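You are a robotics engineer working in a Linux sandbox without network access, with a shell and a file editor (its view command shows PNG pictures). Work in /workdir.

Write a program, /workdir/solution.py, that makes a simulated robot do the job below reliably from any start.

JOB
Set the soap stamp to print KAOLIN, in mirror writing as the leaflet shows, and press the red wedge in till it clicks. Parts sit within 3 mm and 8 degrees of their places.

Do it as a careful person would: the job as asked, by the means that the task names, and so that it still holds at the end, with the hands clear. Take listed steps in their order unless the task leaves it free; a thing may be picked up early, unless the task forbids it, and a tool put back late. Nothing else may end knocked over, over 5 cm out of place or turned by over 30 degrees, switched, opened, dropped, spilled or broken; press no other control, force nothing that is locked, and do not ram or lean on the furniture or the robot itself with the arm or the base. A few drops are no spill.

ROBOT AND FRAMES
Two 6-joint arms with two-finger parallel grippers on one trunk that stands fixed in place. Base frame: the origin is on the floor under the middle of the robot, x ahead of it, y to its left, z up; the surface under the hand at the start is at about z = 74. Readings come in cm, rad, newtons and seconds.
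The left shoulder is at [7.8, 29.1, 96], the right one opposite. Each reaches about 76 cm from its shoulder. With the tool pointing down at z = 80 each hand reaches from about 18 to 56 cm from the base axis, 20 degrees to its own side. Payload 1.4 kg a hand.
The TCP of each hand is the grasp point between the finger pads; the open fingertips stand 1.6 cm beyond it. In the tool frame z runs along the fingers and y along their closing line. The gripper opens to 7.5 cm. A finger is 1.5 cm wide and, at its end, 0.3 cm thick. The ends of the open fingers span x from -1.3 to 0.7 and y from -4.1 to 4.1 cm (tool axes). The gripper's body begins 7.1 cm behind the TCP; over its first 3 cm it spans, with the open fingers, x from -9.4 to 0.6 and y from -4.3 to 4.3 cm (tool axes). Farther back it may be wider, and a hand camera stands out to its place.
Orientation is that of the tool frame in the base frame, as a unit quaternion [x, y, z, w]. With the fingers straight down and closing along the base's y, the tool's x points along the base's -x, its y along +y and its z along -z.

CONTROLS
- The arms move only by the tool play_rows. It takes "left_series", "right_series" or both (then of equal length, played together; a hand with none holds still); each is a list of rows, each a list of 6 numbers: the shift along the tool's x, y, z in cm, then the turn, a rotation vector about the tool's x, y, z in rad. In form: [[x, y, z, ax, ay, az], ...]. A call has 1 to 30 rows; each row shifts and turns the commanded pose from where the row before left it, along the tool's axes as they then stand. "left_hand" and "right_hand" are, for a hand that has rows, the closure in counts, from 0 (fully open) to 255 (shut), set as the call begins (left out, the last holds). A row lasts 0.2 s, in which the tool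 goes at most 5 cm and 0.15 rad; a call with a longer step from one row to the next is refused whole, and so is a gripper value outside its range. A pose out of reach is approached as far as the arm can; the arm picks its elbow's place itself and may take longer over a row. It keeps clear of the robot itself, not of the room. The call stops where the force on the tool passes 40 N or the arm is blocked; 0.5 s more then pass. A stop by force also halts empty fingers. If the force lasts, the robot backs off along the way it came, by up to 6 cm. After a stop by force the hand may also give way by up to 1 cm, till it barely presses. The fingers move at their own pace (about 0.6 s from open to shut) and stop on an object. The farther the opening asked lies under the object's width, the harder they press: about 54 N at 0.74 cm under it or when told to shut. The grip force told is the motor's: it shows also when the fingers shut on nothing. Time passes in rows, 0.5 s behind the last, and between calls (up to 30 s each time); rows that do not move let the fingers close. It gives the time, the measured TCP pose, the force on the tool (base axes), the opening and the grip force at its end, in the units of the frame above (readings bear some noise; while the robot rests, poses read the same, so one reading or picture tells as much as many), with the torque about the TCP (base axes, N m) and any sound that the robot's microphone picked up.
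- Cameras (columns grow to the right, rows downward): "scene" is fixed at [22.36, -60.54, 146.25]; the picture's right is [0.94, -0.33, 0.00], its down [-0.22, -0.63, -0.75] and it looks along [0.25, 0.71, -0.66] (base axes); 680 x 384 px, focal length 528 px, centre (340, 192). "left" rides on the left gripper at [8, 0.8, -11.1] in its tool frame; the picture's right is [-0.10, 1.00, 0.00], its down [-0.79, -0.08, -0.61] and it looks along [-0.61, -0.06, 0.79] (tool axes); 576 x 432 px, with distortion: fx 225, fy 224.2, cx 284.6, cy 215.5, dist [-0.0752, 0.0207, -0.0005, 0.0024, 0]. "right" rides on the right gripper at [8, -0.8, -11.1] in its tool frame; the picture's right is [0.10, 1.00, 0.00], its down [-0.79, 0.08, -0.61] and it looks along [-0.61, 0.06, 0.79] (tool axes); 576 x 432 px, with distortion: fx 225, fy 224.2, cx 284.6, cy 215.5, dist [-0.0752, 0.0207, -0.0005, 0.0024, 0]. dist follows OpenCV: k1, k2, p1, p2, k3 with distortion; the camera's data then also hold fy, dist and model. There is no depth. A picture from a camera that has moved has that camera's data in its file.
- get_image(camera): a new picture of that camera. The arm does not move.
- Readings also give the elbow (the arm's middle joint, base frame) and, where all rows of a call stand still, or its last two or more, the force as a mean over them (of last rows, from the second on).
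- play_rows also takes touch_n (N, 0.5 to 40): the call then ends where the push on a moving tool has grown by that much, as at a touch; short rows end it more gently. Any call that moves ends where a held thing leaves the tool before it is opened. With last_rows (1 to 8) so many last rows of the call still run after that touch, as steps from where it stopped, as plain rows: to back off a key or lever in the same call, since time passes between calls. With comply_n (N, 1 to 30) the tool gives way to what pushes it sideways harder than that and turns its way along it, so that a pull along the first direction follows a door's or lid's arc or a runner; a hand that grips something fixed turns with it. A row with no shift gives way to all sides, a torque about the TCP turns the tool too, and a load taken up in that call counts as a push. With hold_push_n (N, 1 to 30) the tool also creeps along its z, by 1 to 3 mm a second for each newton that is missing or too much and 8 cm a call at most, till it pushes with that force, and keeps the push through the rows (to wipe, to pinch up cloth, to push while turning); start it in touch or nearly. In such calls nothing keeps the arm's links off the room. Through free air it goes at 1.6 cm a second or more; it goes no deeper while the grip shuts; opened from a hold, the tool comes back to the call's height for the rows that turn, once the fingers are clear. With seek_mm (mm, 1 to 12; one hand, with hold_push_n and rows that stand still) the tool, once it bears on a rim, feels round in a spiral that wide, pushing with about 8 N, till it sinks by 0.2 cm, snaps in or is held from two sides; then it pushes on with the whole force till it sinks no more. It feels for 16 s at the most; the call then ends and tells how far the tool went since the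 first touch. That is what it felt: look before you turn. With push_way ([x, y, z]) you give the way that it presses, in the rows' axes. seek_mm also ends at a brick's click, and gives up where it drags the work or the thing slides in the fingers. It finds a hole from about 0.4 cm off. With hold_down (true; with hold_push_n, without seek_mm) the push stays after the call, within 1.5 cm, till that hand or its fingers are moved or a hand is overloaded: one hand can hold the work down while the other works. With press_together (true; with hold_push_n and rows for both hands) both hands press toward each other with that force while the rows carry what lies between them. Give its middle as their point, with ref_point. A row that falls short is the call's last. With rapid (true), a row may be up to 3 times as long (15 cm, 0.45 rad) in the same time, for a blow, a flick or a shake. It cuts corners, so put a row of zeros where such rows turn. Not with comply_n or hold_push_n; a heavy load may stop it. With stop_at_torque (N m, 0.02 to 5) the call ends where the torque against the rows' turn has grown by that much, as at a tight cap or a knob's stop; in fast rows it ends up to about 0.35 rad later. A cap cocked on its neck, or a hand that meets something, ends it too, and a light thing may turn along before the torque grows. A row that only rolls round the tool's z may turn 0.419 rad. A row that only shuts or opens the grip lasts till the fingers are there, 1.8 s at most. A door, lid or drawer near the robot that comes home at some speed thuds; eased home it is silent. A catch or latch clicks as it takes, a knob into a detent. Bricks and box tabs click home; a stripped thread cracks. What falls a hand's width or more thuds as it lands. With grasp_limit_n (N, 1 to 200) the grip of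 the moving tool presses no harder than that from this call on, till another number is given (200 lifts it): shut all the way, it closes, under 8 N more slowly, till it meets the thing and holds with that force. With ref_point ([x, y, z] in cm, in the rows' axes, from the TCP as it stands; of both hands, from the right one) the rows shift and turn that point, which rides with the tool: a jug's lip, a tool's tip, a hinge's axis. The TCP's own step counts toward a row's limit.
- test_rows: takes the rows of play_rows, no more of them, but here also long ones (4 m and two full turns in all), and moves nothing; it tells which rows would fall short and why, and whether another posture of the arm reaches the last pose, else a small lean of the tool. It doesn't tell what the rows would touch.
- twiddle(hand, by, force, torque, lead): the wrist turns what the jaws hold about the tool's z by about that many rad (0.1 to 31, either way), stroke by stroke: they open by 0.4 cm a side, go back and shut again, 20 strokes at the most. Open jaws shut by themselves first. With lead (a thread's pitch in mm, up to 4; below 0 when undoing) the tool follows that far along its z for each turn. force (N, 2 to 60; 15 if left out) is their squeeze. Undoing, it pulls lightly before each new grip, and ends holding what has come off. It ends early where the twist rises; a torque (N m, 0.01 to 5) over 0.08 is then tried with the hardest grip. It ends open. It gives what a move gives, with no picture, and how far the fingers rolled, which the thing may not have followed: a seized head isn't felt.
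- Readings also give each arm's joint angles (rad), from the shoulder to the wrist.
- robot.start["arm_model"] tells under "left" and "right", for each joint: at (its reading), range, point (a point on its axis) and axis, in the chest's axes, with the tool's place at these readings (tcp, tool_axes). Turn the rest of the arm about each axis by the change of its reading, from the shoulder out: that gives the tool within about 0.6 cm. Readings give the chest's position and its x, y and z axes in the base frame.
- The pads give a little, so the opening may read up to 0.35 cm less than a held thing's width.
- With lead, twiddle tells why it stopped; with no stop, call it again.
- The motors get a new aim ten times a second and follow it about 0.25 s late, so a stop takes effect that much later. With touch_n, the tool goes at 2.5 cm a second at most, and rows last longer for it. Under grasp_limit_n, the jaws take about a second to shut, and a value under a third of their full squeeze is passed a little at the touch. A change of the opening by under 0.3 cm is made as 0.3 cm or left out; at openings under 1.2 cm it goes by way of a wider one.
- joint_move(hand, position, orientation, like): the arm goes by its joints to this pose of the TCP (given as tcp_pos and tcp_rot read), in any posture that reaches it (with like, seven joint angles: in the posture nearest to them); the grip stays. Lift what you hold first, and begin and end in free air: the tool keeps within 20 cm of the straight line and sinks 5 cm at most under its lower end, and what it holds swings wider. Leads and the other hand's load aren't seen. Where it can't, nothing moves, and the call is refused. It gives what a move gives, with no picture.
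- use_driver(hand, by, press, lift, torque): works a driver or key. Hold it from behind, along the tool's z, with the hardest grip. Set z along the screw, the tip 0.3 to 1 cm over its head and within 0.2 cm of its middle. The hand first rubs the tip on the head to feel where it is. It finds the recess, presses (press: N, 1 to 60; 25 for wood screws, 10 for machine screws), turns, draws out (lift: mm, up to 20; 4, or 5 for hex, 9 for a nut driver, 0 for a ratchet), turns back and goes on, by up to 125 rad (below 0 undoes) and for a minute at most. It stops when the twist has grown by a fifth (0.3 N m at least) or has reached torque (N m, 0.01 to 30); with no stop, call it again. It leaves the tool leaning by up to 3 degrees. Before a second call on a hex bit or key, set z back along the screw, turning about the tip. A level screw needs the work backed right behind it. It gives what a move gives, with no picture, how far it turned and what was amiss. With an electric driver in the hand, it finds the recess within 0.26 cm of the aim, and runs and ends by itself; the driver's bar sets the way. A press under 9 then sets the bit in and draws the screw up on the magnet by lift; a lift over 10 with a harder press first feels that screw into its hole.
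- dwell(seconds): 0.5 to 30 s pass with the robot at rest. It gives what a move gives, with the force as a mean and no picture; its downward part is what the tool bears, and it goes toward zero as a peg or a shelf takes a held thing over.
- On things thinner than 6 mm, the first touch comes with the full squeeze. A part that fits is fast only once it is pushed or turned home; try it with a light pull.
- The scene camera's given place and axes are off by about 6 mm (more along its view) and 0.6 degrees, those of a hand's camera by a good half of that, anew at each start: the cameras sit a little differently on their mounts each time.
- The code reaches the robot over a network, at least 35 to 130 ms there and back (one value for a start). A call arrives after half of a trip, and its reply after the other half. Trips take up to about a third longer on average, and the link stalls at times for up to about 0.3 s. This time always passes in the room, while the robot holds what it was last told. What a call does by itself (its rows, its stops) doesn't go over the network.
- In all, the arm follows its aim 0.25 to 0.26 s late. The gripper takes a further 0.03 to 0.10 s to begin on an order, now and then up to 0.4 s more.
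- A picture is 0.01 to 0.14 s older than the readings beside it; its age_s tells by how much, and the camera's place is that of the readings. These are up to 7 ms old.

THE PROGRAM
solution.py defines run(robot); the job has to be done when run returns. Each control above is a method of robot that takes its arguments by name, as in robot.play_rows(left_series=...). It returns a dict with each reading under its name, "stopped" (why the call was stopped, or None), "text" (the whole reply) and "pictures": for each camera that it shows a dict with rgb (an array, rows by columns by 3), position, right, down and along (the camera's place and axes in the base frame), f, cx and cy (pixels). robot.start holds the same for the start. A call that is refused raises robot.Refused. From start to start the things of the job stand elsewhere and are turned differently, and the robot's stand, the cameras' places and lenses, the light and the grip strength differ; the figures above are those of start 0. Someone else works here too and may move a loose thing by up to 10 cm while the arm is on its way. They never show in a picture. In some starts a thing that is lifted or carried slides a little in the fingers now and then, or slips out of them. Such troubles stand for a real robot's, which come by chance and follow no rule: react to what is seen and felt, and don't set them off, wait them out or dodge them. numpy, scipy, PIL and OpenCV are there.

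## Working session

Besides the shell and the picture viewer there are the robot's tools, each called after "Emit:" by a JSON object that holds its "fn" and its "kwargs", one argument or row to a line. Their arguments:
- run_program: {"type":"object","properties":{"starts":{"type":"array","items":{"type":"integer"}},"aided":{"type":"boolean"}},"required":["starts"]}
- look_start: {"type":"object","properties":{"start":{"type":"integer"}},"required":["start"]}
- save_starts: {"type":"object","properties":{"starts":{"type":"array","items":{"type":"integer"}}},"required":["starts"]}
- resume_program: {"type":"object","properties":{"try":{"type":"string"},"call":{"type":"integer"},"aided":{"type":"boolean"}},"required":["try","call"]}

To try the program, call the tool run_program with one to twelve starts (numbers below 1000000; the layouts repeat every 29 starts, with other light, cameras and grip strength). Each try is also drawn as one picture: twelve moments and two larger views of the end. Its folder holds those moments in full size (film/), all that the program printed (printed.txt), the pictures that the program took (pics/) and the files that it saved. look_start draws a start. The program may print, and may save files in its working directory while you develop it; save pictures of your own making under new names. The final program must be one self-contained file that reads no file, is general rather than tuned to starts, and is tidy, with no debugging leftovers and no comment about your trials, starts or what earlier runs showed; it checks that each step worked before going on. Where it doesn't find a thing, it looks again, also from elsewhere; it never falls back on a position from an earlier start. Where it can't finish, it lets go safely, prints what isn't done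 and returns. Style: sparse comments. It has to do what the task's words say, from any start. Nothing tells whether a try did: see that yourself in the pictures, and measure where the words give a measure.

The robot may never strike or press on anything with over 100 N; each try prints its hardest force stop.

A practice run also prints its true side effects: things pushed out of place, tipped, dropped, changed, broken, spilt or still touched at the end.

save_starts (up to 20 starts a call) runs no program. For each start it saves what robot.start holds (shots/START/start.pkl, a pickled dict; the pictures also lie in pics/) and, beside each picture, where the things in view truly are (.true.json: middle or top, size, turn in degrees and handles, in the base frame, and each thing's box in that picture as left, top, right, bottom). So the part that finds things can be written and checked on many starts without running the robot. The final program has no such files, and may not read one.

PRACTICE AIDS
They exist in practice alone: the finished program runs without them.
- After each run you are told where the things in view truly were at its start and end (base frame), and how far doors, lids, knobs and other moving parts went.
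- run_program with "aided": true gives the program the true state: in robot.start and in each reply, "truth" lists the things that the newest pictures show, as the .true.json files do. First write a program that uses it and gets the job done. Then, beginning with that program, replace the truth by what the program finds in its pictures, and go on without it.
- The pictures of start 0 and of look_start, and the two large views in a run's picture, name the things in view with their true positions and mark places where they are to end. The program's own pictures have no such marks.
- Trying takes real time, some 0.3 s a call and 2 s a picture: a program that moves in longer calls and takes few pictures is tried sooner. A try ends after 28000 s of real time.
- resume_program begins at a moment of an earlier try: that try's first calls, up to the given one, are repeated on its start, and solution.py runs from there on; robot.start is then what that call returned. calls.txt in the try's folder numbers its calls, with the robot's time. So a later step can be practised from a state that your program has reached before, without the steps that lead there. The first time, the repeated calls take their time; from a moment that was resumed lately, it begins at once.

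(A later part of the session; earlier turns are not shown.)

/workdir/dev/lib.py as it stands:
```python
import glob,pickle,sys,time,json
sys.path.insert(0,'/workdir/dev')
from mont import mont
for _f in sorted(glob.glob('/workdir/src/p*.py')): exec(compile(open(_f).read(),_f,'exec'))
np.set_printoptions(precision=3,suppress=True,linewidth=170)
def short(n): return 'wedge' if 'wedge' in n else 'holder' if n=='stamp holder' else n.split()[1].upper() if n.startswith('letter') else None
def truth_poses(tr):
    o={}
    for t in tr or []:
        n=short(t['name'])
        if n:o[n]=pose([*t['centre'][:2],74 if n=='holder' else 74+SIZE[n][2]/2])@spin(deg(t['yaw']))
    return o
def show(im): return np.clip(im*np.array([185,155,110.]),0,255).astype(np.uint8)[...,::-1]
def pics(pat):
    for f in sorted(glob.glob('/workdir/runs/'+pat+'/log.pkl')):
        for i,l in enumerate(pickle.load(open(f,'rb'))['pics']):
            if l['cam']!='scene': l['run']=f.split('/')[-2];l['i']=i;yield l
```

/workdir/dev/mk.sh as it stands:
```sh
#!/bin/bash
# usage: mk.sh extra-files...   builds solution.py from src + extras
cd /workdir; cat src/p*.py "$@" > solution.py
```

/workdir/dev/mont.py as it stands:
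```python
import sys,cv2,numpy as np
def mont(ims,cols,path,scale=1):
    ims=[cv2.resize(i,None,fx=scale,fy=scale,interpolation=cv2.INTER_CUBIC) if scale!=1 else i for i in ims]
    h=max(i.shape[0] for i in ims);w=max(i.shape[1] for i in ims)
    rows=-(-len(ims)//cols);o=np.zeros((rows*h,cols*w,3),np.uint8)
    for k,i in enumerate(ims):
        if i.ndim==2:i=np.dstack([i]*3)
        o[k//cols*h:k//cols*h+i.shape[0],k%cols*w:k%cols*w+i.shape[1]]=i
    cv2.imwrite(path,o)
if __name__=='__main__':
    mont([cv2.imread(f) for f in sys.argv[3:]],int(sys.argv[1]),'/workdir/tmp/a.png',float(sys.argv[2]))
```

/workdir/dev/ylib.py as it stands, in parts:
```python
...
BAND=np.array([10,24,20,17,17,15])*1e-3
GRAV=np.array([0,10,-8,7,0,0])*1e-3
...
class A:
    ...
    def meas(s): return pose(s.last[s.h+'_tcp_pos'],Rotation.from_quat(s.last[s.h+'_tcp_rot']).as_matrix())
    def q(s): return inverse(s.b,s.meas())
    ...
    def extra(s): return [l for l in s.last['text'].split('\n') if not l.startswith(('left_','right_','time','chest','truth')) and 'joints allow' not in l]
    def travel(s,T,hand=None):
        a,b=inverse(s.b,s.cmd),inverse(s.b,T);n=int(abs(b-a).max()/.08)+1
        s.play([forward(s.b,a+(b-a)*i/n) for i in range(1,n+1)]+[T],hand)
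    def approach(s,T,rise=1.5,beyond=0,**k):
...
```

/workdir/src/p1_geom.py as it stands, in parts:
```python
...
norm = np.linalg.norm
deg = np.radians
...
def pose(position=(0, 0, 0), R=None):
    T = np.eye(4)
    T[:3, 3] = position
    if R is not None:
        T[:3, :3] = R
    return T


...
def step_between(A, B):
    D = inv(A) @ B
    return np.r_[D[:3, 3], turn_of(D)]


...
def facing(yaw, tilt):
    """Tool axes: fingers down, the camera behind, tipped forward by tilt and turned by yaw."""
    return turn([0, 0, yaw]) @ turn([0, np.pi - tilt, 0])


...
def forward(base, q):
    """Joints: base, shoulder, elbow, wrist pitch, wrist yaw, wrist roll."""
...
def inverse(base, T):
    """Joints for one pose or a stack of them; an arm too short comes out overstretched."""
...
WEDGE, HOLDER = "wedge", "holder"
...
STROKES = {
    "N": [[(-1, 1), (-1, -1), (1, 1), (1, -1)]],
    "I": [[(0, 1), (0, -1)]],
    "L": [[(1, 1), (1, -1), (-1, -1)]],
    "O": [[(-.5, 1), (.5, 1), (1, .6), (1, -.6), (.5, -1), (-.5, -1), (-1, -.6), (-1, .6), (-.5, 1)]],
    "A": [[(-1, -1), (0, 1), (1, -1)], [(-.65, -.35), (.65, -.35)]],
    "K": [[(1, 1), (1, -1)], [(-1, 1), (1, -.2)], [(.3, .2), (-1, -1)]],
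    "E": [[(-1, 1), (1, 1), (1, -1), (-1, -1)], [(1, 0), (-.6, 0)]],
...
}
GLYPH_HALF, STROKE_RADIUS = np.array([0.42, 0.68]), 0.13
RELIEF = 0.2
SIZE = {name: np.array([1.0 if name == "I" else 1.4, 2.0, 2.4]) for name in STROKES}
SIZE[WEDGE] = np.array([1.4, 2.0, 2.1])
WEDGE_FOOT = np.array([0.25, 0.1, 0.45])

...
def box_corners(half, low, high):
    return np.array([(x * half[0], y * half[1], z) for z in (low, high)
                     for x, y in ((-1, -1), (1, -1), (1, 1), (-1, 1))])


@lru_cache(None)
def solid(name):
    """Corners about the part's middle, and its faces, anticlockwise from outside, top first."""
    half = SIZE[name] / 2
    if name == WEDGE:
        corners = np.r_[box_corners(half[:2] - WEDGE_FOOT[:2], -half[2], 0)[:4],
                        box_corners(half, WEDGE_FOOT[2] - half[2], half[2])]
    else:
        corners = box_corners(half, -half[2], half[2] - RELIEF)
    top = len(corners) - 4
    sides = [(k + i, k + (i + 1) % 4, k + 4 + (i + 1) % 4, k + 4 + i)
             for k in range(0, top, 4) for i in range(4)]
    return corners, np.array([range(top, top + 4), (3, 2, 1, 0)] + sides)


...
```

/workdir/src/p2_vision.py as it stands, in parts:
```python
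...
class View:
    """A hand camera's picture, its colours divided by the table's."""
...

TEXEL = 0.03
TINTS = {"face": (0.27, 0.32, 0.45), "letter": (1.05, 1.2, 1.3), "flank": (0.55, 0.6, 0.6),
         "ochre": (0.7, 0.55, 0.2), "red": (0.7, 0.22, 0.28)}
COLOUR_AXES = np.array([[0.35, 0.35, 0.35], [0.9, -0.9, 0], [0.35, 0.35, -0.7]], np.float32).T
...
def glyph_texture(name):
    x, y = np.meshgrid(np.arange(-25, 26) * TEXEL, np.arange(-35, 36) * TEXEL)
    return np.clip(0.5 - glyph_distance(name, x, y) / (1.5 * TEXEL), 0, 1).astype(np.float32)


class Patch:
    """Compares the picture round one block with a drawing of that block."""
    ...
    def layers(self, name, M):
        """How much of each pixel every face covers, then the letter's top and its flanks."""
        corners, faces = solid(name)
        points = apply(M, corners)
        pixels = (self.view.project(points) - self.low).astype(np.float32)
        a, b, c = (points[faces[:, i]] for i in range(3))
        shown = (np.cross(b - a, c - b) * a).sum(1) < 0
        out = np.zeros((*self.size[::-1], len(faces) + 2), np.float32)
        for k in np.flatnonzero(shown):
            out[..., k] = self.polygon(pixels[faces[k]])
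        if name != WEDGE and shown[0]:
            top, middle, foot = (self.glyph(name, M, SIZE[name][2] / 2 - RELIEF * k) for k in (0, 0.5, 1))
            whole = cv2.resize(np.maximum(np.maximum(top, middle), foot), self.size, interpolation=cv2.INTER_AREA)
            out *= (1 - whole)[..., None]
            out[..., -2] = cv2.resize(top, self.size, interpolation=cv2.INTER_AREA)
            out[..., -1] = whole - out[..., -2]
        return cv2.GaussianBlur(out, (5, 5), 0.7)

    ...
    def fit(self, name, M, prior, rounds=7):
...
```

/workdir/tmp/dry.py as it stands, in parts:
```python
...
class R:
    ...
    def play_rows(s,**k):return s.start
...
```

```bash
cd /workdir; cat >> dev/ylib.py <<'E'
def qread(s):
    j=s.last[s.h+'_joint angles'];k=-1 if s.h=='left' else 1
    return np.array([k*j[0],j[1],j[3],j[4],k*(j[5]-np.pi/2),k*j[6]])
A.qr=qread
def raw(s,path,**k):
    rows=[];P=s.cmd
    for u in path:
        Q=forward(s.b,u);rows.append([float(v) for v in step_between(P,Q)]);P=Q
    s.last=s.r.play_rows(**{s.h+'_series':rows},**k);s.cmd=P
    if s.extra():print('TEXT',s.extra())
A.raw=raw
E
cat > dev/e9.py <<'E'
def run(robot):
    a=A(robot,'left');o=A(robot,'right');o.travel(pose([26,-38,98],facing(0,.17)))
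    T=pose([45.5,3.4,83],facing(deg(-102),.1));q=inverse(a.b,T);print(q,inverse(a.b,pose((0,0,-1))@T)*1000-q*1000)
    a.travel(pose((0,0,3))@T)
    f=lambda v:' '.join('%4d'%round(1000*x) for x in v)
    print('S1')
    for k in list(np.arange(-3,4)*6e-3)+[0,0]:
        a.bias=-GRAV+np.array([0,0,k,0,0,0]);a.approach(T);print(round(k*1000),'|',f(a.q()-q),'|',f(a.qr()-q),a.meas()[:3,3]-T[:3,3])
    print('S1 along weak')
    for k in list(np.arange(-3,4)*6e-3):
        a.bias=-GRAV+k*np.array([0,-.5,1,-.6,0,0]);a.approach(T);print(round(k*1000),'|',f(a.q()-q),'|',f(a.qr()-q),a.meas()[:3,3]-T[:3,3])
    sg=np.array([1,1,-1,-1,1,1]);b=sg*BAND
    print('S2')
    for k in list(np.arange(-3,4)*6e-3)+[0,0]:
        t=q-GRAV+k*np.array([0,-.5,1,-.6,0,0]);a.raw([t-1.5*b,t-4*b,t-4*b,t-1.5*b,t+b,t+b,t+b]);print(round(k*1000),'|',f(a.q()-q),'|',f(a.qr()-q),a.meas()[:3,3]-T[:3,3])
    for j in (1,2,3):
        t=q-GRAV;a.raw([t-1.5*b,t-4*b,t-4*b,t-1.5*b,t+b,t+b,t]);o=[]
        e=np.eye(6)[j]
        for k in list(range(0,-70,-5))+list(range(-70,30,5)):
            a.raw([t+sg*e*k*1e-3]);o.append('%d:%d'%(k,round(1000*((a.qr()-q)*sg)[j])))
        print('ramp',j,' '.join(o))
E
dev/mk.sh dev/ylib.py dev/e9.py
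```

```text
(no output)
```

Emit:
{"fn": "run_program", "kwargs": {
  "starts": [23]
}}

```text
start 23: the program ran to its end; ended at 155 s after 132 calls; force stops 0; side effects: none; picture: runs/013_start23/film.png
truly, at the start (base frame, cm): stamp holder middle [44.6, -0.6, 75.8], turned 78.0 degrees; letter n block middle [47.5, -17.2, 75.2], turned -12.0 degrees; letter i block middle [59.5, -19.4, 75.2], turned 174.0 degrees; letter l block middle [39.7, 17.0, 75.2], turned 82.0 degrees; letter o block middle [53.7, 12.0, 75.2], turned -141.0 degrees; letter a block middle [63.0, -7.6, 75.2], turned 73.0 degrees; letter k block middle [53.5, 2.5, 75.2], turned 44.0 degrees; lock wedge middle [33.6, 2.5, 75.0], turned -165.0 degrees; letter t block middle [43.3, 10.0, 75.2], turned -90.0 degrees; battery pack middle [47.3, 28.0, 76.2], turned -90.0 degrees; kaolin dose jar middle [56.3, 26.5, 76.7], turned -90.0 degrees; clamp knob middle [47.3, 35.5, 75.0], turned -90.0 degrees; letter e block middle [49.8, -13.0, 75.2], turned -90.0 degrees; stand post middle [47.3, 42.5, 82.8], turned -90.0 degrees; mould tube middle [53.3, -31.0, 80.0], turned -90.0 degrees; oats dose jar middle [64.8, 26.5, 76.7], turned -90.0 degrees
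truly, at the end (base frame, cm): stamp holder middle [44.6, -0.6, 75.8], turned 78.0 degrees; letter n block middle [47.5, -17.2, 75.2], turned -12.0 degrees; letter i block middle [59.5, -19.4, 75.2], turned 174.0 degrees; letter l block middle [39.7, 17.0, 75.2], turned 82.0 degrees; letter o block middle [53.7, 12.0, 75.2], turned -141.0 degrees; letter a block middle [63.0, -7.6, 75.2], turned 73.0 degrees; letter k block middle [53.5, 2.5, 75.2], turned 44.0 degrees; lock wedge middle [33.6, 2.5, 75.0], turned -165.0 degrees; letter t block middle [43.3, 10.0, 75.2], turned -90.0 degrees; letter e block middle [49.8, -13.0, 75.2], turned -90.0 degrees; battery pack middle [47.3, 28.0, 76.2], turned -90.0 degrees; kaolin dose jar middle [56.3, 26.5, 76.7], turned -90.0 degrees; oats dose jar middle [64.8, 26.5, 76.7], turned -90.0 degrees; silicone end plug middle [47.8, -40.0, 75.0], turned -90.0 degrees; soap stamp leaflet middle [78.7, -2.2, 87.3], turned -98.0 degrees; clamp knob middle [47.3, 35.5, 75.0], turned -90.0 degrees
6]
12 |    1   -6   27  -13    4   -3 |    0   -6   26  -13    3   -3 [-0.34  0.21 -0.39]
18 |    3  -10   32  -13    4   -1 |    2   -9   32  -13    5    0 [-0.34  0.32 -0.31]
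0 |    4   -9   12  -10    9    4 |    3  -11   12   -9    9    4 [0.04 0.02 0.11]
0 |    5  -18   28  -20    5    1 |    5  -18   26  -18    5    0 [0.02 0.17 0.12]
S1 along weak
-18 |    1   -2    0    0    5   -2 |    0   -2    0   -1    5   -1 [-0.02 -0.05  0.1 ]
-12 |    2   -8   14  -14    2   -5 |    2   -6   11  -11    3   -3 [0.06 0.01 0.03]
-6 |    1  -11   17  -17    5   -3 |    0   -9   16  -15    3   -3 [ 0.02 -0.04  0.06]
0 |    3  -12   18  -14    5    1 |    3  -13   18  -13    3    0 [0.04 0.08 0.1 ]
6 |    1  -12   12  -10    5   -2 |    2  -11   11   -8    5   -1 [ 0.02 -0.06  0.24]
12 |    1  -20   31  -21    5   -3 |    0  -20   28  -20    3   -3 [-0.11  0.06  0.16]
18 |    1  -18   29  -19    4   -3 |    0  -18   28  -18    5   -3 [-0.13  0.06  0.12]
S2
-18 |    7    7  -34   17    3    5 |    7    6  -33   17    3    6 [ 0.53 -0.05  0.52]
-12 |    0   -2  -16    4    1   -2 |   -2   -1  -15    4    2   -3 [ 0.26 -0.24  0.47]
-6 |    4   -4   -8    1    5   -1 |    3   -4   -7    1    5   -1 [ 0.23 -0.06  0.35]
0 |    4   -9   -2    3    5    1 |    3   -9   -3    3    5    2 [0.14 0.03 0.46]
6 |    3    6  -18    3    1    0 |    2    5  -14    1    0   -1 [ 0.36 -0.1   0.17]
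12 |    8    4  -16    2    5    6 |    7    3  -12   -1    3    4 [0.47 0.05 0.19]
18 |    7  -18   24  -18    6    2 |    5  -18   25  -18    5    2 [0.11 0.19 0.22]
0 |    6  -14   23  -19    5    2 |    5  -11   18  -15    5    0 [0.11 0.19 0.07]
0 |    4   -1   -5   -5    8    4 |    3   -2   -3   -6    9    2 [ 0.27 -0.12  0.17]
ramp 1 0:-6 -5:-6 -10:-6 -15:-6 -20:-6 -25:-6 -30:-11 -35:-15 -40:-15 -45:-25 -50:-25 -55:-35 -60:-35 -65:-37 -70:-37 -65:-39 -60:-39 -55:-39 -50:-39 -45:-39 -40:-39 -35:-39 -30:-39 -25:-39 -20:-39 -15:-39 -10:-37 -5:-27 0:-27 5:-25 10:-23 15:-16 20:-15 25:-15
ramp 2 0:10 -5:8 -10:-6 -15:-6 -20:-14 -25:-18 -30:-26 -35:-28 -40:-32 -45:-33 -50:-42 -55:-44 -60:-60 -65:-61 -70:-65 -65:-67 -60:-65 -55:-63 -50:-58 -45:-58 -40:-58 -35:-51 -30:-51 -25:-37 -20:-32 -15:-28 -10:-28 -5:-28 0:-12 5:-7 10:3 15:3 20:3 25:3
ramp 3 0:8 -5:8 -10:8 -15:-1 -20:-3 -25:-11 -30:-10 -35:-18 -40:-32 -45:-34 -50:-45 -55:-46 -60:-52 -65:-53 -70:-53 -65:-53 -60:-57 -55:-57 -50:-55 -45:-53 -40:-52 -35:-46 -30:-45 -25:-38 -20:-36 -15:-32 -10:-25 -5:-15 0:-11 5:-10 10:-3 15:-1 20:9 25:15
```

```bash
cd /workdir; cat > dev/e10.py <<'E'
def run(robot):
    a=A(robot,'left');o=A(robot,'right');o.travel(pose([26,-38,98],facing(0,.17)))
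    T=pose([42,8,88],facing(deg(-30),.1));q=inverse(a.b,T);e=np.eye(6)[0]
    a.travel(T);R=np.hypot(36,22)
    def series(name,fn,n=14,st=.02):
        a.raw([q-.06*e]*2);a.raw([q-.03*e,q]);o=[]
        for k in range(1,n+1):
            fn(q+(k-1)*st*e,q+k*st*e);M=a.meas();o.append((np.arctan2(M[1,3]-30,M[0,3]-6)-np.arctan2(T[1,3]-30,T[0,3]-6)-k*st)*R*10)
        a.raw([q+n*st*e/2,q]);o=np.array(o);print(name,'mean %.2f sd %.2f'%(o.mean(),o.std()),' '.join('%.1f'%v for v in o-o.mean()))
    series('one row',lambda u,v:a.raw([v]))
    series('five rows',lambda u,v:a.raw([u+(v-u)*k/5 for k in range(1,6)]))
    series('row+4still',lambda u,v:a.raw([v]*5))
    series('touch',lambda u,v:a.raw([v],touch_n=30))
    def two(u,v):
        a.raw([v]);p=a.meas()[:3,3];d=[]
        for i in range(2):a.raw([v]);d.append(norm(a.meas()[:3,3]-p)*10)
        D.append(d)
    D=[];series('still calls',two,8);print(np.array(D).T)
    def jm(u,v):
        P=forward(a.b,v);robot.joint_move(hand='left',position=list(P[:3,3]),orientation=list(Rotation.from_matrix(P[:3,:3]).as_quat()));a.cmd=P;a.last=robot.dwell(seconds=.6)
    series('joint_move',jm)
    series('small',lambda u,v:a.raw([v]),20,.002)
E
dev/mk.sh dev/ylib.py dev/e10.py; head -12 runs/013_start23/printed.txt
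```

```text
[-0.64  0.95  1.02  1.13  0.09  1.13] [  0.     9.24  22.99 -32.24   0.     0.  ]
S1
-18 |    3  -13   -1  -12    7    0 |    3  -13   -3   -9    7   -1 [ 0.41 -0.25  0.61]
-12 |    5  -13   11  -17    8    7 |    5  -11    7  -15    9    9 [ 0.31 -0.09  0.29]
-6 |    3   -6    6  -15    4    0 |    3   -6    6  -15    5   -1 [ 0.26 -0.08  0.08]
0 |    4  -13   19  -18    7    2 |    3  -11   16  -15    7    2 [0.07 0.01 0.09]
6 |    1   -9   19  -14    6    2 |    0   -8   16  -11    5    0 [-0.09  0.03 -0.06]
12 |    1   -6   27  -13    4   -3 |    0   -6   26  -13    3   -3 [-0.34  0.21 -0.39]
18 |    3  -10   32  -13    4   -1 |    2   -9   32  -13    5    0 [-0.34  0.32 -0.31]
0 |    4   -9   12  -10    9    4 |    3  -11   12   -9    9    4 [0.04 0.02 0.11]
0 |    5  -18   28  -20    5    1 |    5  -18   26  -18    5    0 [0.02 0.17 0.12]
S1 along weak
```

Emit:
{"fn": "run_program", "kwargs": {
  "starts": [23]
}}

```text
start 23: the program crashed; ended at 18 s after 19 calls; force stops 0; side effects: none; picture: runs/014_start23/film.png
truly, at the start (base frame, cm): stamp holder middle [44.6, -0.6, 75.8], turned 78.0 degrees; letter n block middle [47.5, -17.2, 75.2], turned -12.0 degrees; letter i block middle [59.5, -19.4, 75.2], turned 174.0 degrees; letter l block middle [39.7, 17.0, 75.2], turned 82.0 degrees; letter o block middle [53.7, 12.0, 75.2], turned -141.0 degrees; letter a block middle [63.0, -7.6, 75.2], turned 73.0 degrees; letter k block middle [53.5, 2.5, 75.2], turned 44.0 degrees; lock wedge middle [33.6, 2.5, 75.0], turned -165.0 degrees; letter t block middle [43.3, 10.0, 75.2], turned -90.0 degrees; battery pack middle [47.3, 28.0, 76.2], turned -90.0 degrees; kaolin dose jar middle [56.3, 26.5, 76.7], turned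 -90.0 degrees; clamp knob middle [47.3, 35.5, 75.0], turned -90.0 degrees; letter e block middle [49.8, -13.0, 75.2], turned -90.0 degrees; stand post middle [47.3, 42.5, 82.8], turned -90.0 degrees; mould tube middle [53.3, -31.0, 80.0], turned -90.0 degrees; oats dose jar middle [64.8, 26.5, 76.7], turned -90.0 degrees
truly, at the end (base frame, cm): stamp holder middle [44.6, -0.6, 75.8], turned 78.0 degrees; letter n block middle [47.5, -17.2, 75.2], turned -12.0 degrees; letter l block middle [39.7, 17.0, 75.2], turned 82.0 degrees; letter o block middle [53.7, 12.0, 75.2], turned -141.0 degrees; letter k block middle [53.5, 2.5, 75.2], turned 44.0 degrees; lock wedge middle [33.6, 2.5, 75.0], turned -165.0 degrees; battery pack middle [47.3, 28.0, 76.2], turned -90.0 degrees; letter t block middle [43.3, 10.0, 75.2], turned -90.0 degrees; kaolin dose jar middle [56.3, 26.5, 76.7], turned -90.0 degrees; clamp knob middle [47.3, 35.5, 75.0], turned -90.0 degrees; oats dose jar middle [64.8, 26.5, 76.7], turned -90.0 degrees; stand post middle [47.3, 42.5, 82.8], turned -90.0 degrees; holder arm middle [55.3, 38.3, 74.7], turned -180.0 degrees; splash lid middle [66.3, 38.0, 75.7], turned -90.0 degrees; silicone end plug middle [47.8, -40.0, 75.0], turned -90.0 degrees; mould tube middle [53.3, -31.0, 80.0], turned -90.0 degrees
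Traceback (most recent call last):
  File "solution.py", line 514, in run
    series('one row',lambda u,v:a.raw([v]))
    ~~~~~~^^^^^^^^^^^^^^^^^^^^^^^^^^^^^^^^^
  File "solution.py", line 513, in series
    a.raw([q+n*st*e/2,q]);o=np.array(o);print(name,'mean %.2f sd %.2f'%(o.mean(),o.std()),' '.join('%.1f'%v for v in o-o.mean()))
    ~~~~~^^^^^^^^^^^^^^^^
  File "solution.py", line 502, in raw
    s.last=s.r.play_rows(**{s.h+'_series':rows},**k);s.cmd=P
           ~~~~~~~~~~~~~^^^^^^^^^^^^^^^^^^^^^^^^^^^^
Refused: row 1 steps farther than a row can; nothing moved
```

```bash
cd /workdir; sed -i 's|a.raw(\[q+n\*st\*e/2,q\]);|a.travel(T);|' dev/e10.py; dev/mk.sh dev/ylib.py dev/e10.py
```

```text
(no output)
```

Emit:
{"fn": "run_program", "kwargs": {
  "starts": [23],
  "aided": true
}}

```text
start 23: the program ran to its end; ended at 156 s after 151 calls; force stops 0; side effects: none; picture: runs/015_start23/film.png
truly, at the start (base frame, cm): stamp holder middle [44.6, -0.6, 75.8], turned 78.0 degrees; letter n block middle [47.5, -17.2, 75.2], turned -12.0 degrees; letter i block middle [59.5, -19.4, 75.2], turned 174.0 degrees; letter l block middle [39.7, 17.0, 75.2], turned 82.0 degrees; letter o block middle [53.7, 12.0, 75.2], turned -141.0 degrees; letter a block middle [63.0, -7.6, 75.2], turned 73.0 degrees; letter k block middle [53.5, 2.5, 75.2], turned 44.0 degrees; lock wedge middle [33.6, 2.5, 75.0], turned -165.0 degrees; letter t block middle [43.3, 10.0, 75.2], turned -90.0 degrees; battery pack middle [47.3, 28.0, 76.2], turned -90.0 degrees; kaolin dose jar middle [56.3, 26.5, 76.7], turned -90.0 degrees; clamp knob middle [47.3, 35.5, 75.0], turned -90.0 degrees; letter e block middle [49.8, -13.0, 75.2], turned -90.0 degrees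; stand post middle [47.3, 42.5, 82.8], turned -90.0 degrees; mould tube middle [53.3, -31.0, 80.0], turned -90.0 degrees; oats dose jar middle [64.8, 26.5, 76.7], turned -90.0 degrees
truly, at the end (base frame, cm): stamp holder middle [44.6, -0.6, 75.8], turned 78.0 degrees; letter n block middle [47.5, -17.2, 75.2], turned -12.0 degrees; letter i block middle [59.5, -19.4, 75.2], turned 174.0 degrees; letter l block middle [39.7, 17.0, 75.2], turned 82.0 degrees; letter o block middle [53.7, 12.0, 75.2], turned -141.0 degrees; letter a block middle [63.0, -7.6, 75.2], turned 73.0 degrees; letter k block middle [53.5, 2.5, 75.2], turned 44.0 degrees; lock wedge middle [33.6, 2.5, 75.0], turned -165.0 degrees; letter t block middle [43.3, 10.0, 75.2], turned -90.0 degrees; battery pack middle [47.3, 28.0, 76.2], turned -90.0 degrees; kaolin dose jar middle [56.3, 26.5, 76.7], turned -90.0 degrees; letter e block middle [49.8, -13.0, 75.2], turned -90.0 degrees; clamp knob middle [47.3, 35.5, 75.0], turned -90.0 degrees; oats dose jar middle [64.8, 26.5, 76.7], turned -90.0 degrees; silicone end plug middle [47.8, -40.0, 75.0], turned -90.0 degrees; mould tube middle [53.3, -31.0, 80.0], turned -90.0 degrees
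one row mean -2.61 sd 0.56 0.0 0.2 0.3 -0.4 0.9 0.3 0.6 0.4 0.2 0.2 -0.7 -1.3 -0.6 -0.3
five rows mean -2.49 sd 0.91 -1.0 -1.2 -0.6 -1.2 -0.7 -1.2 1.0 0.8 -0.1 1.1 1.1 0.4 0.7 0.9
row+4still mean -1.32 sd 0.68 -1.3 0.9 -0.6 -0.0 -0.9 0.1 -0.6 0.1 0.7 -0.5 0.2 0.4 0.3 1.2
touch mean -1.82 sd 0.83 0.3 -1.1 -0.7 -0.5 -0.8 -1.3 -0.2 1.0 0.7 -0.4 0.4 0.5 1.7 0.5
still calls mean -3.09 sd 0.31 -0.3 -0.3 0.1 0.4 0.3 -0.4 -0.0 0.4
[[0.92 0.22 0.58 0.67 0.54 0.58 0.51 0.9 ]
 [0.92 0.22 0.58 0.67 0.58 0.58 0.51 0.9 ]]
joint_move mean -2.32 sd 0.57 -0.8 -0.5 -0.7 0.0 -0.0 -0.2 0.3 0.3 0.2 -0.1 0.3 -0.4 -0.0 1.6
small mean -3.37 sd 0.62 1.9 1.3 0.5 -0.3 0.4 -0.3 -0.6 -0.2 -0.6 -0.2 -0.5 -0.3 -0.3 -0.2 -0.8 -0.1 -0.3 0.4 0.1 0.1
```

```bash
cd /workdir; cat > dev/v2.py <<'E'
from lib import *
L=list(pics('005*'));o=[]
for i,(x,y) in ((10,(160,10)),(6,(110,0))):
    v=View(L[i]['pic']);im=v.image[y:y+170,x:x+270];r,g,b=im.transpose(2,0,1)
    o+=[L[i]['pic']['rgb'][y:y+170,x:x+270,::-1],np.clip(128+200*(g-b)/(g+.1),0,255).astype(np.uint8)]
mont(o,2,'tmp/a.png',3)
E
python dev/v2.py; sed -n 1,60p dev/fit1.py
```

```text
from fit0 import *
names='a b c d e f depth s1 s2 s3 p1 p2 p3 Hb'.split()
D0=np.array([5.5,1.8,4.85,1.14,.13,.13,.9,4.95,5.42,1.56,3.35,4.55,.9,2.7])
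H=3.6
def rectsegs(x0,x1,y,z):return [((x0,-y,z),(x1,-y,z)),((x0,y,z),(x1,y,z)),((x0,-y,z),(x0,y,z)),((x1,-y,z),(x1,y,z))]
def segs(D):
    a,b,c,d,e,f,depth,s1,s2,s3,p1,p2,p3,Hb=D
    S=rectsegs(-a,a,b,H)+rectsegs(-c,c,d,H)+rectsegs(s1,s2,s3,H)+rectsegs(p1,p2,p3,H-depth)+rectsegs(-c+e,c-e,d-e,H-f)+rectsegs(-c+e,c-e,d-e,H-depth)+rectsegs(-a,a,b,Hb)
    return np.array(S,float)
S0=segs(D0)
idx,tt=[],[]
for i,s in enumerate(S0):
    l=np.linalg.norm(s[1]-s[0]);n=max(2,int(l/.2))
    for t in np.linspace(.12/l,1-.12/l,n):idx.append(i);tt.append(t)
idx=np.array(idx);tt=np.array(tt)[:,None]
def pts(D):
    S=segs(D);return S[idx,0]*(1-tt)+S[idx,1]*tt
dirs=(S0[:,1]-S0[:,0]);dirs=(dirs/np.linalg.norm(dirs,axis=1,keepdims=True))[idx]
def visible(D,P,C):
    a,b,c,d,e,f=D[:6]
    v=np.ones(len(P),bool)
    for z,hx,hy in((H,c,d),(H-f,c-e,d-e)):
        t=(z-P[:,2])/(C[2]-P[:,2]);Q=P+t[:,None]*(C-P)
        ins=(P[:,2]<z-.01)&(idx<24)
        v&=~ins|((abs(Q[:,0])<hx-.07)&(abs(Q[:,1])<hy-.07))
    t=(H-P[:,2])/(C[2]-P[:,2]);Q=P+t[:,None]*(C-P)
    v&=(idx<24)|(np.where(idx<26,abs(Q[:,1])-b,abs(Q[:,0])-a)>.15)&(np.where(idx<26,C[1]*P[:,1],C[0]*P[:,0])>0)
    return v
def feat(p):
    return (np.sqrt(p['rgb'].astype(np.float32))*16)
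def measure(p,im,M,D,R,sel):
    P=pts(D);C=inv(M)[:3,3];v=visible(D,P,C)&sel
    uv=proj(p,tf(M,P));t=proj(p,tf(M,P+.02*dirs))-uv;t/=np.linalg.norm(t,axis=1,keepdims=True);n=np.c_[-t[:,1],t[:,0]]
    v&=(uv[:,0]>4)&(uv[:,0]<571)&(uv[:,1]>4)&(uv[:,1]<175)
    s=np.arange(-R-.5,R+.51,.25)
    pr=sum(samp(im,uv[:,None]+s[None,:,None]*n[:,None]+k*t[:,None]) for k in(-1,0,1))/3
    g=np.linalg.norm(pr[:,4:]-pr[:,:-4],axis=-1);s=s[2:-2]
    k=np.argmax(g*np.exp(-.5*(s/R)**2),1);r=np.arange(len(g))
    for _ in range(3):
        k=np.clip(k,1,len(s)-2);k=k+(g[r,k+1]>g[r,k])-1*(g[r,k-1]>g[r,k])
    v&=(k>0)&(k<len(s)-1);k=np.clip(k,1,len(s)-2)
    v&=g[r,k]>4
    den=g[r,k-1]-2*g[r,k]+g[r,k+1];o=s[k]+.25*.5*(g[r,k-1]-g[r,k+1])/np.minimum(den,-1e-6)
    return v,uv+np.clip(o,-R,R)[:,None]*n,n
def upd(M,x):return M@pose(x[:3],rv(x[3:6]))
def fitpose(p,M,D,Rs,sel):
    im=feat(p);P=pts(D);M0=M
    for R in Rs:
        v,uv,n=measure(p,im,M,D,R,sel)
        x=least_squares(lambda x:np.r_[((proj(p,tf(upd(M,x),P[v]))-uv[v])*n[v]).sum(1),x[3:]*10*R,x[:3]*.3*R],np.zeros(6),loss='cauchy',f_scale=R/4).x
        M=upd(M,x)
    return M
if __name__=='__main__':
    L=pickle.load(open('runs/005_start0/log.pkl','rb'))['pics'][:17]
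    Hw=pose([28.2,5.8,74],rv([0,0,np.radians(-178)]))@pose([.45,.85,0],rv([0,0,.04]))
    Ms=[]
    for l in L:
        p=l['pic'];M=inv(camT(p))@Hw
        best=None;im=feat(p)
        for dx in (-.4,0,.4):
```

View /workdir/tmp/a.png

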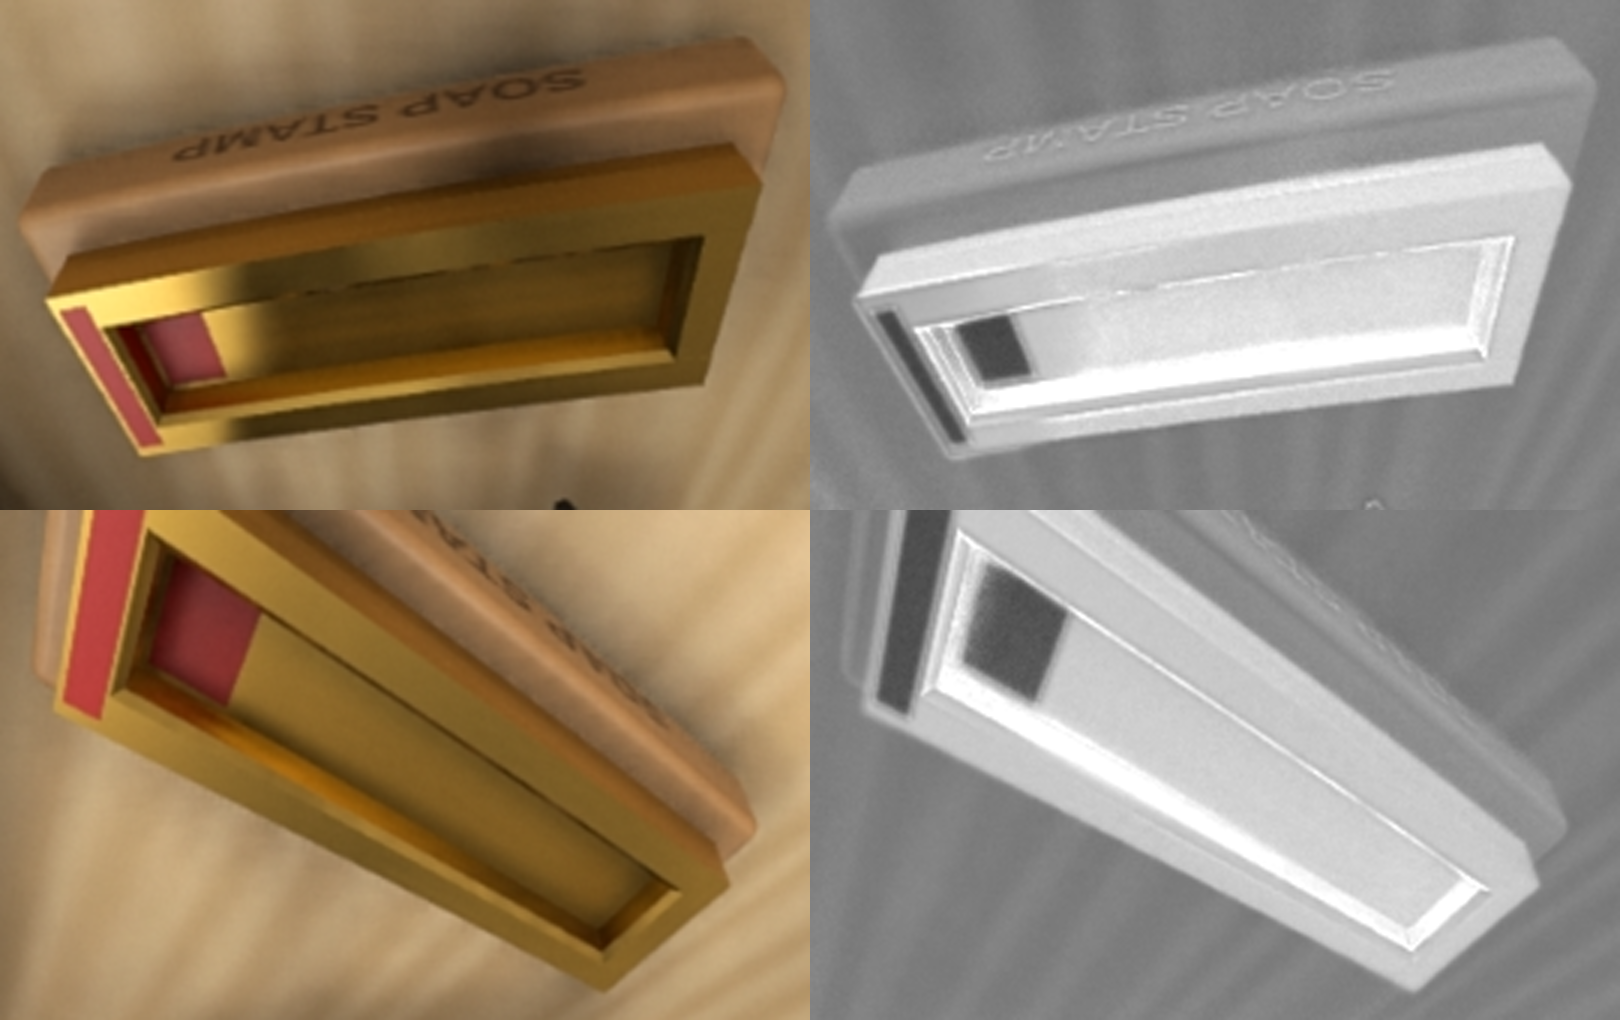

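```bash
cd /workdir; cat > dev/t2.py <<'E'
import lib
from lib import *
S=pickle.load(open('tmp/close.pkl','rb'))
S=[(View(p),n,M) for p,n,M,c in S if c<.2]
o=[]
S.sort(key=lambda s:norm(s[2][:3,3]))
prior=np.diag(1/np.array([1,1,.6,.05,.05,.5])**2)
seen={}
for v,n,M in S:
    if seen.get(n,0)>=1+(n in 'wedge'):continue
    seen[n]=seen.get(n,0)+1
    P=Patch(v,n,M,3);f=P.fit(n,M,prior,3)
    k=160/P.image.shape[1];k=min(k,200/P.image.shape[0])
    o.append(np.vstack([cv2.resize(show(a),None,fx=k,fy=k,interpolation=cv2.INTER_LANCZOS4) for a in(P.image,P.drawn,.7+2*(P.image-P.drawn))]))
mont(o,10,'tmp/a.png')
E
python dev/t2.py
```

```text
(no output)
```

View /workdir/tmp/a.png

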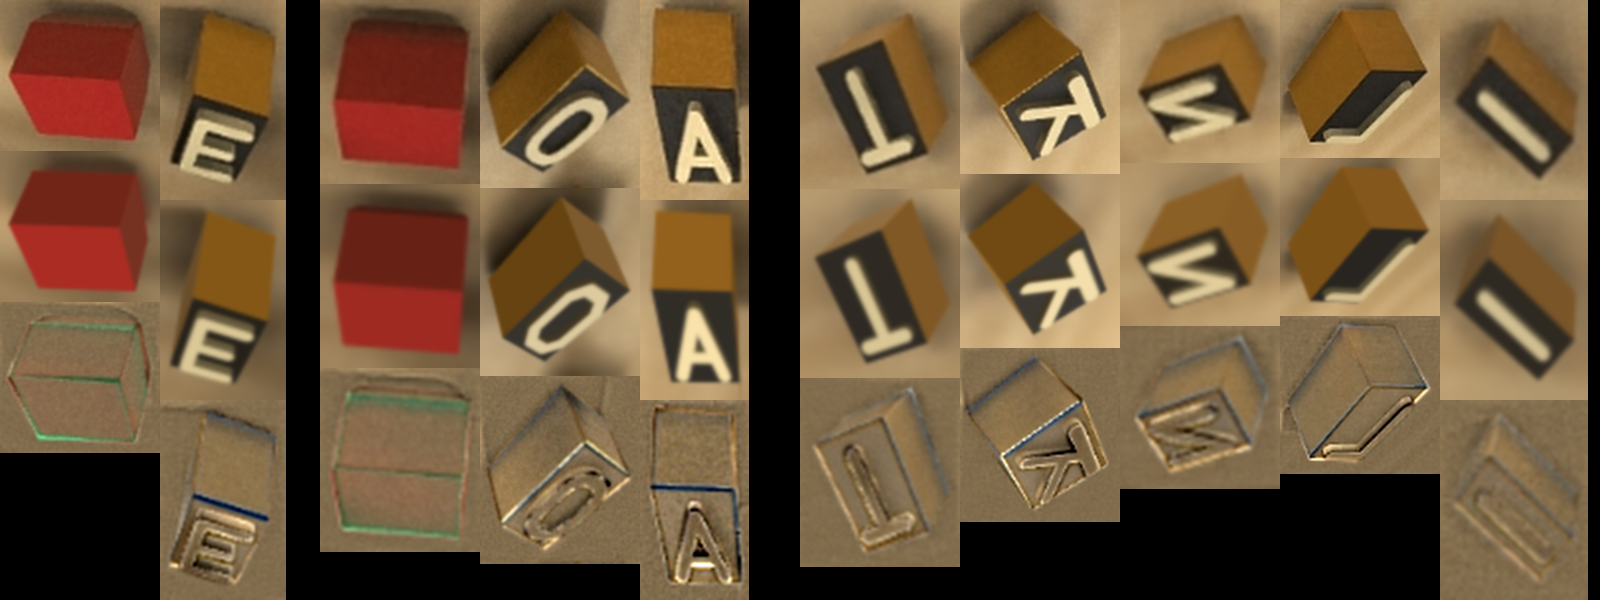

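```bash
cd /workdir; python - <<'E'
s=open('src/p1_geom.py').read()
s=s.replace('''    "O": [[(-.5, 1), (.5, 1), (1, .6), (1, -.6), (.5, -1), (-.5, -1), (-1, -.6), (-1, .6), (-.5, 1)]],
''','''    "O": [[(np.cos(a), np.sin(a)) for a in np.linspace(0, 2 * np.pi, 17)]],
''')
s=s.replace("WEDGE_FOOT = np.array([0.25, 0.1, 0.45])","LETTER_FOOT, WEDGE_FOOT = np.array([0.1, 0.1, 0.15]), np.array([0.25, 0.1, 0.45])")
s=s.replace('''    if name == WEDGE:
        corners = np.r_[box_corners(half[:2] - WEDGE_FOOT[:2], -half[2], 0)[:4],
                        box_corners(half, WEDGE_FOOT[2] - half[2], half[2])]
    else:
        corners = box_corners(half, -half[2], half[2] - RELIEF)
    top = len(corners) - 4
    sides = [(k + i, k + (i + 1) % 4, k + 4 + (i + 1) % 4, k + 4 + i)
             for k in range(0, top, 4) for i in range(4)]
    return corners, np.array([range(top, top + 4), (3, 2, 1, 0)] + sides)
''','''    foot = WEDGE_FOOT if name == WEDGE else LETTER_FOOT
    corners = np.r_[box_corners(half[:2] - foot[:2], -half[2], 0)[:4],
                    box_corners(half, foot[2] - half[2], shoulder(name))]
    sides = [(k + i, k + (i + 1) % 4, k + 4 + (i + 1) % 4, k + 4 + i) for k in (0, 4) for i in range(4)]
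    return corners, np.array([(8, 9, 10, 11), (3, 2, 1, 0)] + sides)
''')
s=s.replace('''@lru_cache(None)
def solid''','''def shoulder(name):
    """Height of the top of the part's flat sides over its middle."""
    return SIZE[name][2] / 2 - (0 if name == WEDGE else RELIEF)


@lru_cache(None)
def solid''')
open('src/p1_geom.py','w').write(s)
s=open('src/p2_vision.py').read()
s=s.replace("(5, 5), 0.7)","(5, 5), BLUR)").replace("TEXEL = 0.03","TEXEL, BLUR = 0.03, 0.55")
open('src/p2_vision.py','w').write(s)
E
cat > dev/t3.py <<'E'
import lib
from lib import *
S=pickle.load(open('tmp/close.pkl','rb'))
S=[[View(p),n,M] for p,n,M,c in S if c<.2 and norm(M[:3,3])<17.5]
print(len(S),[s[1] for s in S])
prior=np.diag(1/np.array([1,1,.6,.05,.05,.5])**2)
PP=[Patch(v,n,M,4) for v,n,M in S]
def total(sel,keep=False):
    solid.cache_clear();glyph_texture.cache_clear();t=0
    for s,P in zip(S,PP):
        if s[1] in sel:
            f=P.fit(s[1],s[2],prior,3);t+=P.total
            if keep:s[2]=f.pose
    return t
def setter(name,i=None):
    def get(): return getattr(lib,name) if i is None else getattr(lib,name)[i]
    def put(v):
        if i is None:setattr(lib,name,v)
        else:getattr(lib,name)[i]=v
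    return name+str(i),get,put
X=dict(ay=-.35,ax=.65,ky=-.2,kx=.3,ky2=.2,ex=-.6)
def sset(k):
    def put(v):
        X[k]=v;STROKES['A'][1]=[(-X['ax'],X['ay']),(X['ax'],X['ay'])];STROKES['K'][1][1]=(1,X['ky']);STROKES['K'][2][0]=(X['kx'],X['ky2']);STROKES['E'][1][1]=(X['ex'],0)
    return k,lambda:X[k],put
LT=list(STROKES)
PAR=[(setter('BLUR'),.08,LT),(setter('RELIEF'),.03,LT),(setter('GLYPH_HALF',0),.015,LT),(setter('GLYPH_HALF',1),.015,LT),(setter('STROKE_RADIUS'),.01,LT)]+[(setter('LETTER_FOOT',i),.04,LT) for i in range(3)]+[(setter('WEDGE_FOOT',i),.06,[WEDGE]) for i in range(3)]+[(sset(k),.1,[k[0].upper()]) for k in X]
for it in range(3):
    total(LT+[WEDGE],True)
    for (nm,get,put),h,sel in PAR:
        v=get();y=[]
        for d in(-h,0,h):put(v+d);y.append(total(sel))
        c=y[0]-2*y[1]+y[2];d=np.clip(h*(y[0]-y[2])/(2*c),-1.5*h,1.5*h) if c>0 else h*np.sign(y[0]-y[2])
        put(max(v+d,0.01) if 'FOOT' in nm else v+d);total(sel,True)
        if it==2 or it==0:print(nm,round(float(get()),3),np.round(y),flush=True)
C={}
for s,P in zip(S,PP):
    P.fit(s[1],s[2],prior,2);c=P.colours/P.level;a=P.layer_area
    if s[1]==WEDGE:C.setdefault('red',[]).append(a@c/a.sum())
    else:
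        for k,i in(('face',[0]),('letter',[-2]),('flank',[-1]),('ochre',[6,7,8,9])):C.setdefault(k,[]).append(a[i]@c[i]/a[i].sum())
    C.setdefault('level',[]).append(P.level)
for k in C:print(k,np.median(C[k],0),np.std(C[k],0))
pickle.dump([(None,n,M) for v,n,M in S],open('tmp/close2.pkl','wb'))
E
time python dev/t3.py
```

```text
32 ['N', 'A', 'T', 'I', 'T', 'T', 'E', 'wedge', 'E', 'wedge', 'K', 'wedge', 'wedge', 'wedge', 'I', 'A', 'L', 'E', 'K', 'N', 'N', 'E', 'K', 'T', 'L', 'I', 'N', 'O', 'K', 'O', 'E', 'N']
BLURNone 0.591 [20442. 20041. 20036.]
RELIEFNone 0.245 [22286. 19976. 18126.]
GLYPH_HALF0 0.432 [18698. 17484. 17207.]
GLYPH_HALF1 0.678 [17392. 17166. 17560.]
STROKE_RADIUSNone 0.124 [17045. 17167. 18256.]
LETTER_FOOT0 0.04 [16922. 16967. 17026.]
LETTER_FOOT1 0.06 [16847. 16895. 16916.]
LETTER_FOOT2 0.21 [17012. 16821. 16637.]
WEDGE_FOOT0 0.278 [2004. 1995. 1995.]
WEDGE_FOOT1 0.04 [1960. 1980. 1975.]
WEDGE_FOOT2 0.54 [2127. 1947. 1815.]
ay -0.5 [1208. 1283. 1426.]
ax 0.7 [1303. 1303. 1303.]
ky -0.306 [3160. 3239. 3457.]
kx 0.245 [3168. 3175. 3325.]
ky2 0.196 [3245. 3156. 3259.]
ex -0.597 [3023. 2945. 3016.]
BLURNone 0.574 [15787. 15598. 15801.]
RELIEFNone 0.28 [16423. 15604. 15897.]
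GLYPH_HALF0 0.43 [16068. 15572. 16121.]
GLYPH_HALF1 0.678 [15929. 15575. 15872.]
STROKE_RADIUSNone 0.122 [16095. 15585. 16078.]
LETTER_FOOT0 0.01 [15694. 15591. 15753.]
LETTER_FOOT1 0.021 [15768. 15594. 15646.]
LETTER_FOOT2 0.33 [15679. 15585. 15528.]
WEDGE_FOOT0 0.308 [1639. 1660. 1658.]
WEDGE_FOOT1 0.038 [1725. 1655. 1689.]
WEDGE_FOOT2 0.72 [1801. 1651. 1568.]
ay -0.4 [1122. 1122. 1278.]
ax 0.596 [1045. 1045. 1049.]
ky -0.257 [3207. 3104. 3203.]
kx 0.22 [3180. 3108. 3182.]
ky2 0.201 [3198. 3110. 3188.]
ex -0.604 [2793. 2722. 2799.]
face [0.235 0.247 0.273] [0.05  0.055 0.07 ]
letter [1.171 1.275 1.367] [0.042 0.046 0.061]
flank [0.558 0.589 0.581] [0.077 0.087 0.101]
ochre [0.701 0.561 0.26 ] [0.036 0.034 0.072]
level 1.0507862567901611 0.10383406557296185
red [0.69  0.255 0.277] [0.008 0.005 0.016]
real	1m33.798s
user	1m33.548s
sys	0m0.142s
```

```bash
cd /workdir; python - <<'E'
s=open('src/p1_geom.py').read()
s=s.replace("LETTER_FOOT, WEDGE_FOOT = np.array([0.1, 0.1, 0.15]), np.array([0.25, 0.1, 0.45])","WEDGE_FOOT = np.array([0.3, 0.03, 0.8])")
s=s.replace('''    foot = WEDGE_FOOT if name == WEDGE else LETTER_FOOT
    corners = np.r_[box_corners(half[:2] - foot[:2], -half[2], 0)[:4],
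                    box_corners(half, foot[2] - half[2], shoulder(name))]
    sides = [(k + i, k + (i + 1) % 4, k + 4 + (i + 1) % 4, k + 4 + i) for k in (0, 4) for i in range(4)]
    return corners, np.array([(8, 9, 10, 11), (3, 2, 1, 0)] + sides)
''','''    if name == WEDGE:
        corners = np.r_[box_corners(half[:2] - WEDGE_FOOT[:2], -half[2], 0)[:4],
                        box_corners(half, WEDGE_FOOT[2] - half[2], half[2])]
    else:
        corners = box_corners(half, -half[2], shoulder(name))
    top = len(corners) - 4
    sides = [(k + i, k + (i + 1) % 4, k + 4 + (i + 1) % 4, k + 4 + i)
             for k in range(0, top, 4) for i in range(4)]
    return corners, np.array([range(top, top + 4), (3, 2, 1, 0)] + sides)
''')
s=s.replace("np.array([0.42, 0.68]), 0.13","np.array([0.43, 0.68]), 0.122").replace("RELIEF = 0.2","RELIEF = 0.28")
s=s.replace("[(-.65, -.35), (.65, -.35)]","[(-.7, -.43), (.7, -.43)]").replace("[(-1, 1), (1, -.2)], [(.3, .2), (-1, -1)]","[(-1, 1), (1, -.25)], [(.22, .2), (-1, -1)]")
open('src/p1_geom.py','w').write(s)
s=open('src/p2_vision.py').read()
s=s.replace("0.03, 0.55","0.03, 0.57")
s=s.replace('''"face": (0.27, 0.32, 0.45), "letter": (1.05, 1.2, 1.3), "flank": (0.55, 0.6, 0.6),
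         "ochre": (0.7, 0.55, 0.2), "red": (0.7, 0.22, 0.28)}''','''"face": (0.23, 0.24, 0.27), "letter": (1.18, 1.28, 1.37), "flank": (0.56, 0.59, 0.58),
         "ochre": (0.7, 0.56, 0.26), "red": (0.69, 0.255, 0.28)}''')
open('src/p2_vision.py','w').write(s)
E
cat > dev/t4.py <<'E'
import lib
from lib import *
S=pickle.load(open('tmp/close.pkl','rb'))
S=[[View(p),n,M] for p,n,M,c in S if n==WEDGE and c<.2]
prior=np.diag(1/np.array([1,1,.6,.05,.05,.5])**2)
PP=[Patch(v,n,M,4) for v,n,M in S];print(len(S))
c0,F=solid(WEDGE)
def total(p):
    c=c0.copy();c[[0,3],0]=-.7+p[0];c[[1,2],0]=.7-p[1];c[:4,1]=np.sign(c[:4,1])*(1-p[2]);c[4:8,2]=-1.05+p[3]
    lib.solid=lambda n:(c,F);t=0
    for s,P in zip(S,PP):f=P.fit(s[1],s[2],prior,4);t+=P.total;s[2]=f.pose
    return t
p=np.array([.3,.3,.03,.8]);total(p)
for it in range(3):
  for i,h in enumerate((.08,.08,.04,.12)):
    y=[total(p+d*np.eye(4)[i]) for d in(-h,0,h)];c=y[0]-2*y[1]+y[2];p[i]+=np.clip(h*(y[0]-y[2])/(2*c),-1.5*h,1.5*h) if c>0 else h*np.sign(y[0]-y[2])
    print(p,np.round(y))
o=[]
for s,P in zip(S,PP):
    k=min(160/P.image.shape[1],200/P.image.shape[0])
    o.append(np.vstack([cv2.resize(show(a*1.3),None,fx=k,fy=k,interpolation=cv2.INTER_LANCZOS4) for a in(P.image,P.drawn)]))
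mont(o,10,'tmp/a.png')
E
python dev/t4.py
```

```text
7
[0.22 0.3  0.03 0.8 ] [1920. 1957. 1987.]
[0.22  0.332 0.03  0.8  ] [2186. 1981. 2004.]
[0.22  0.332 0.045 0.8  ] [2052. 2005. 2012.]
[0.22  0.332 0.045 0.767] [2074. 2054. 2125.]
[0.116 0.332 0.045 0.767] [2044. 2045. 2048.]
[0.116 0.37  0.045 0.767] [2147. 2013. 2016.]
[0.116 0.37  0.052 0.767] [2063. 1981. 2020.]
[0.116 0.37  0.052 0.788] [2193. 2005. 2095.]
[0.158 0.37  0.052 0.788] [2093. 2040. 2039.]
[0.158 0.404 0.052 0.788] [2135. 2064. 2070.]
[0.158 0.404 0.049 0.788] [2087. 2061. 2095.]
[0.158 0.404 0.049 0.818] [2235. 2092. 2139.]
```

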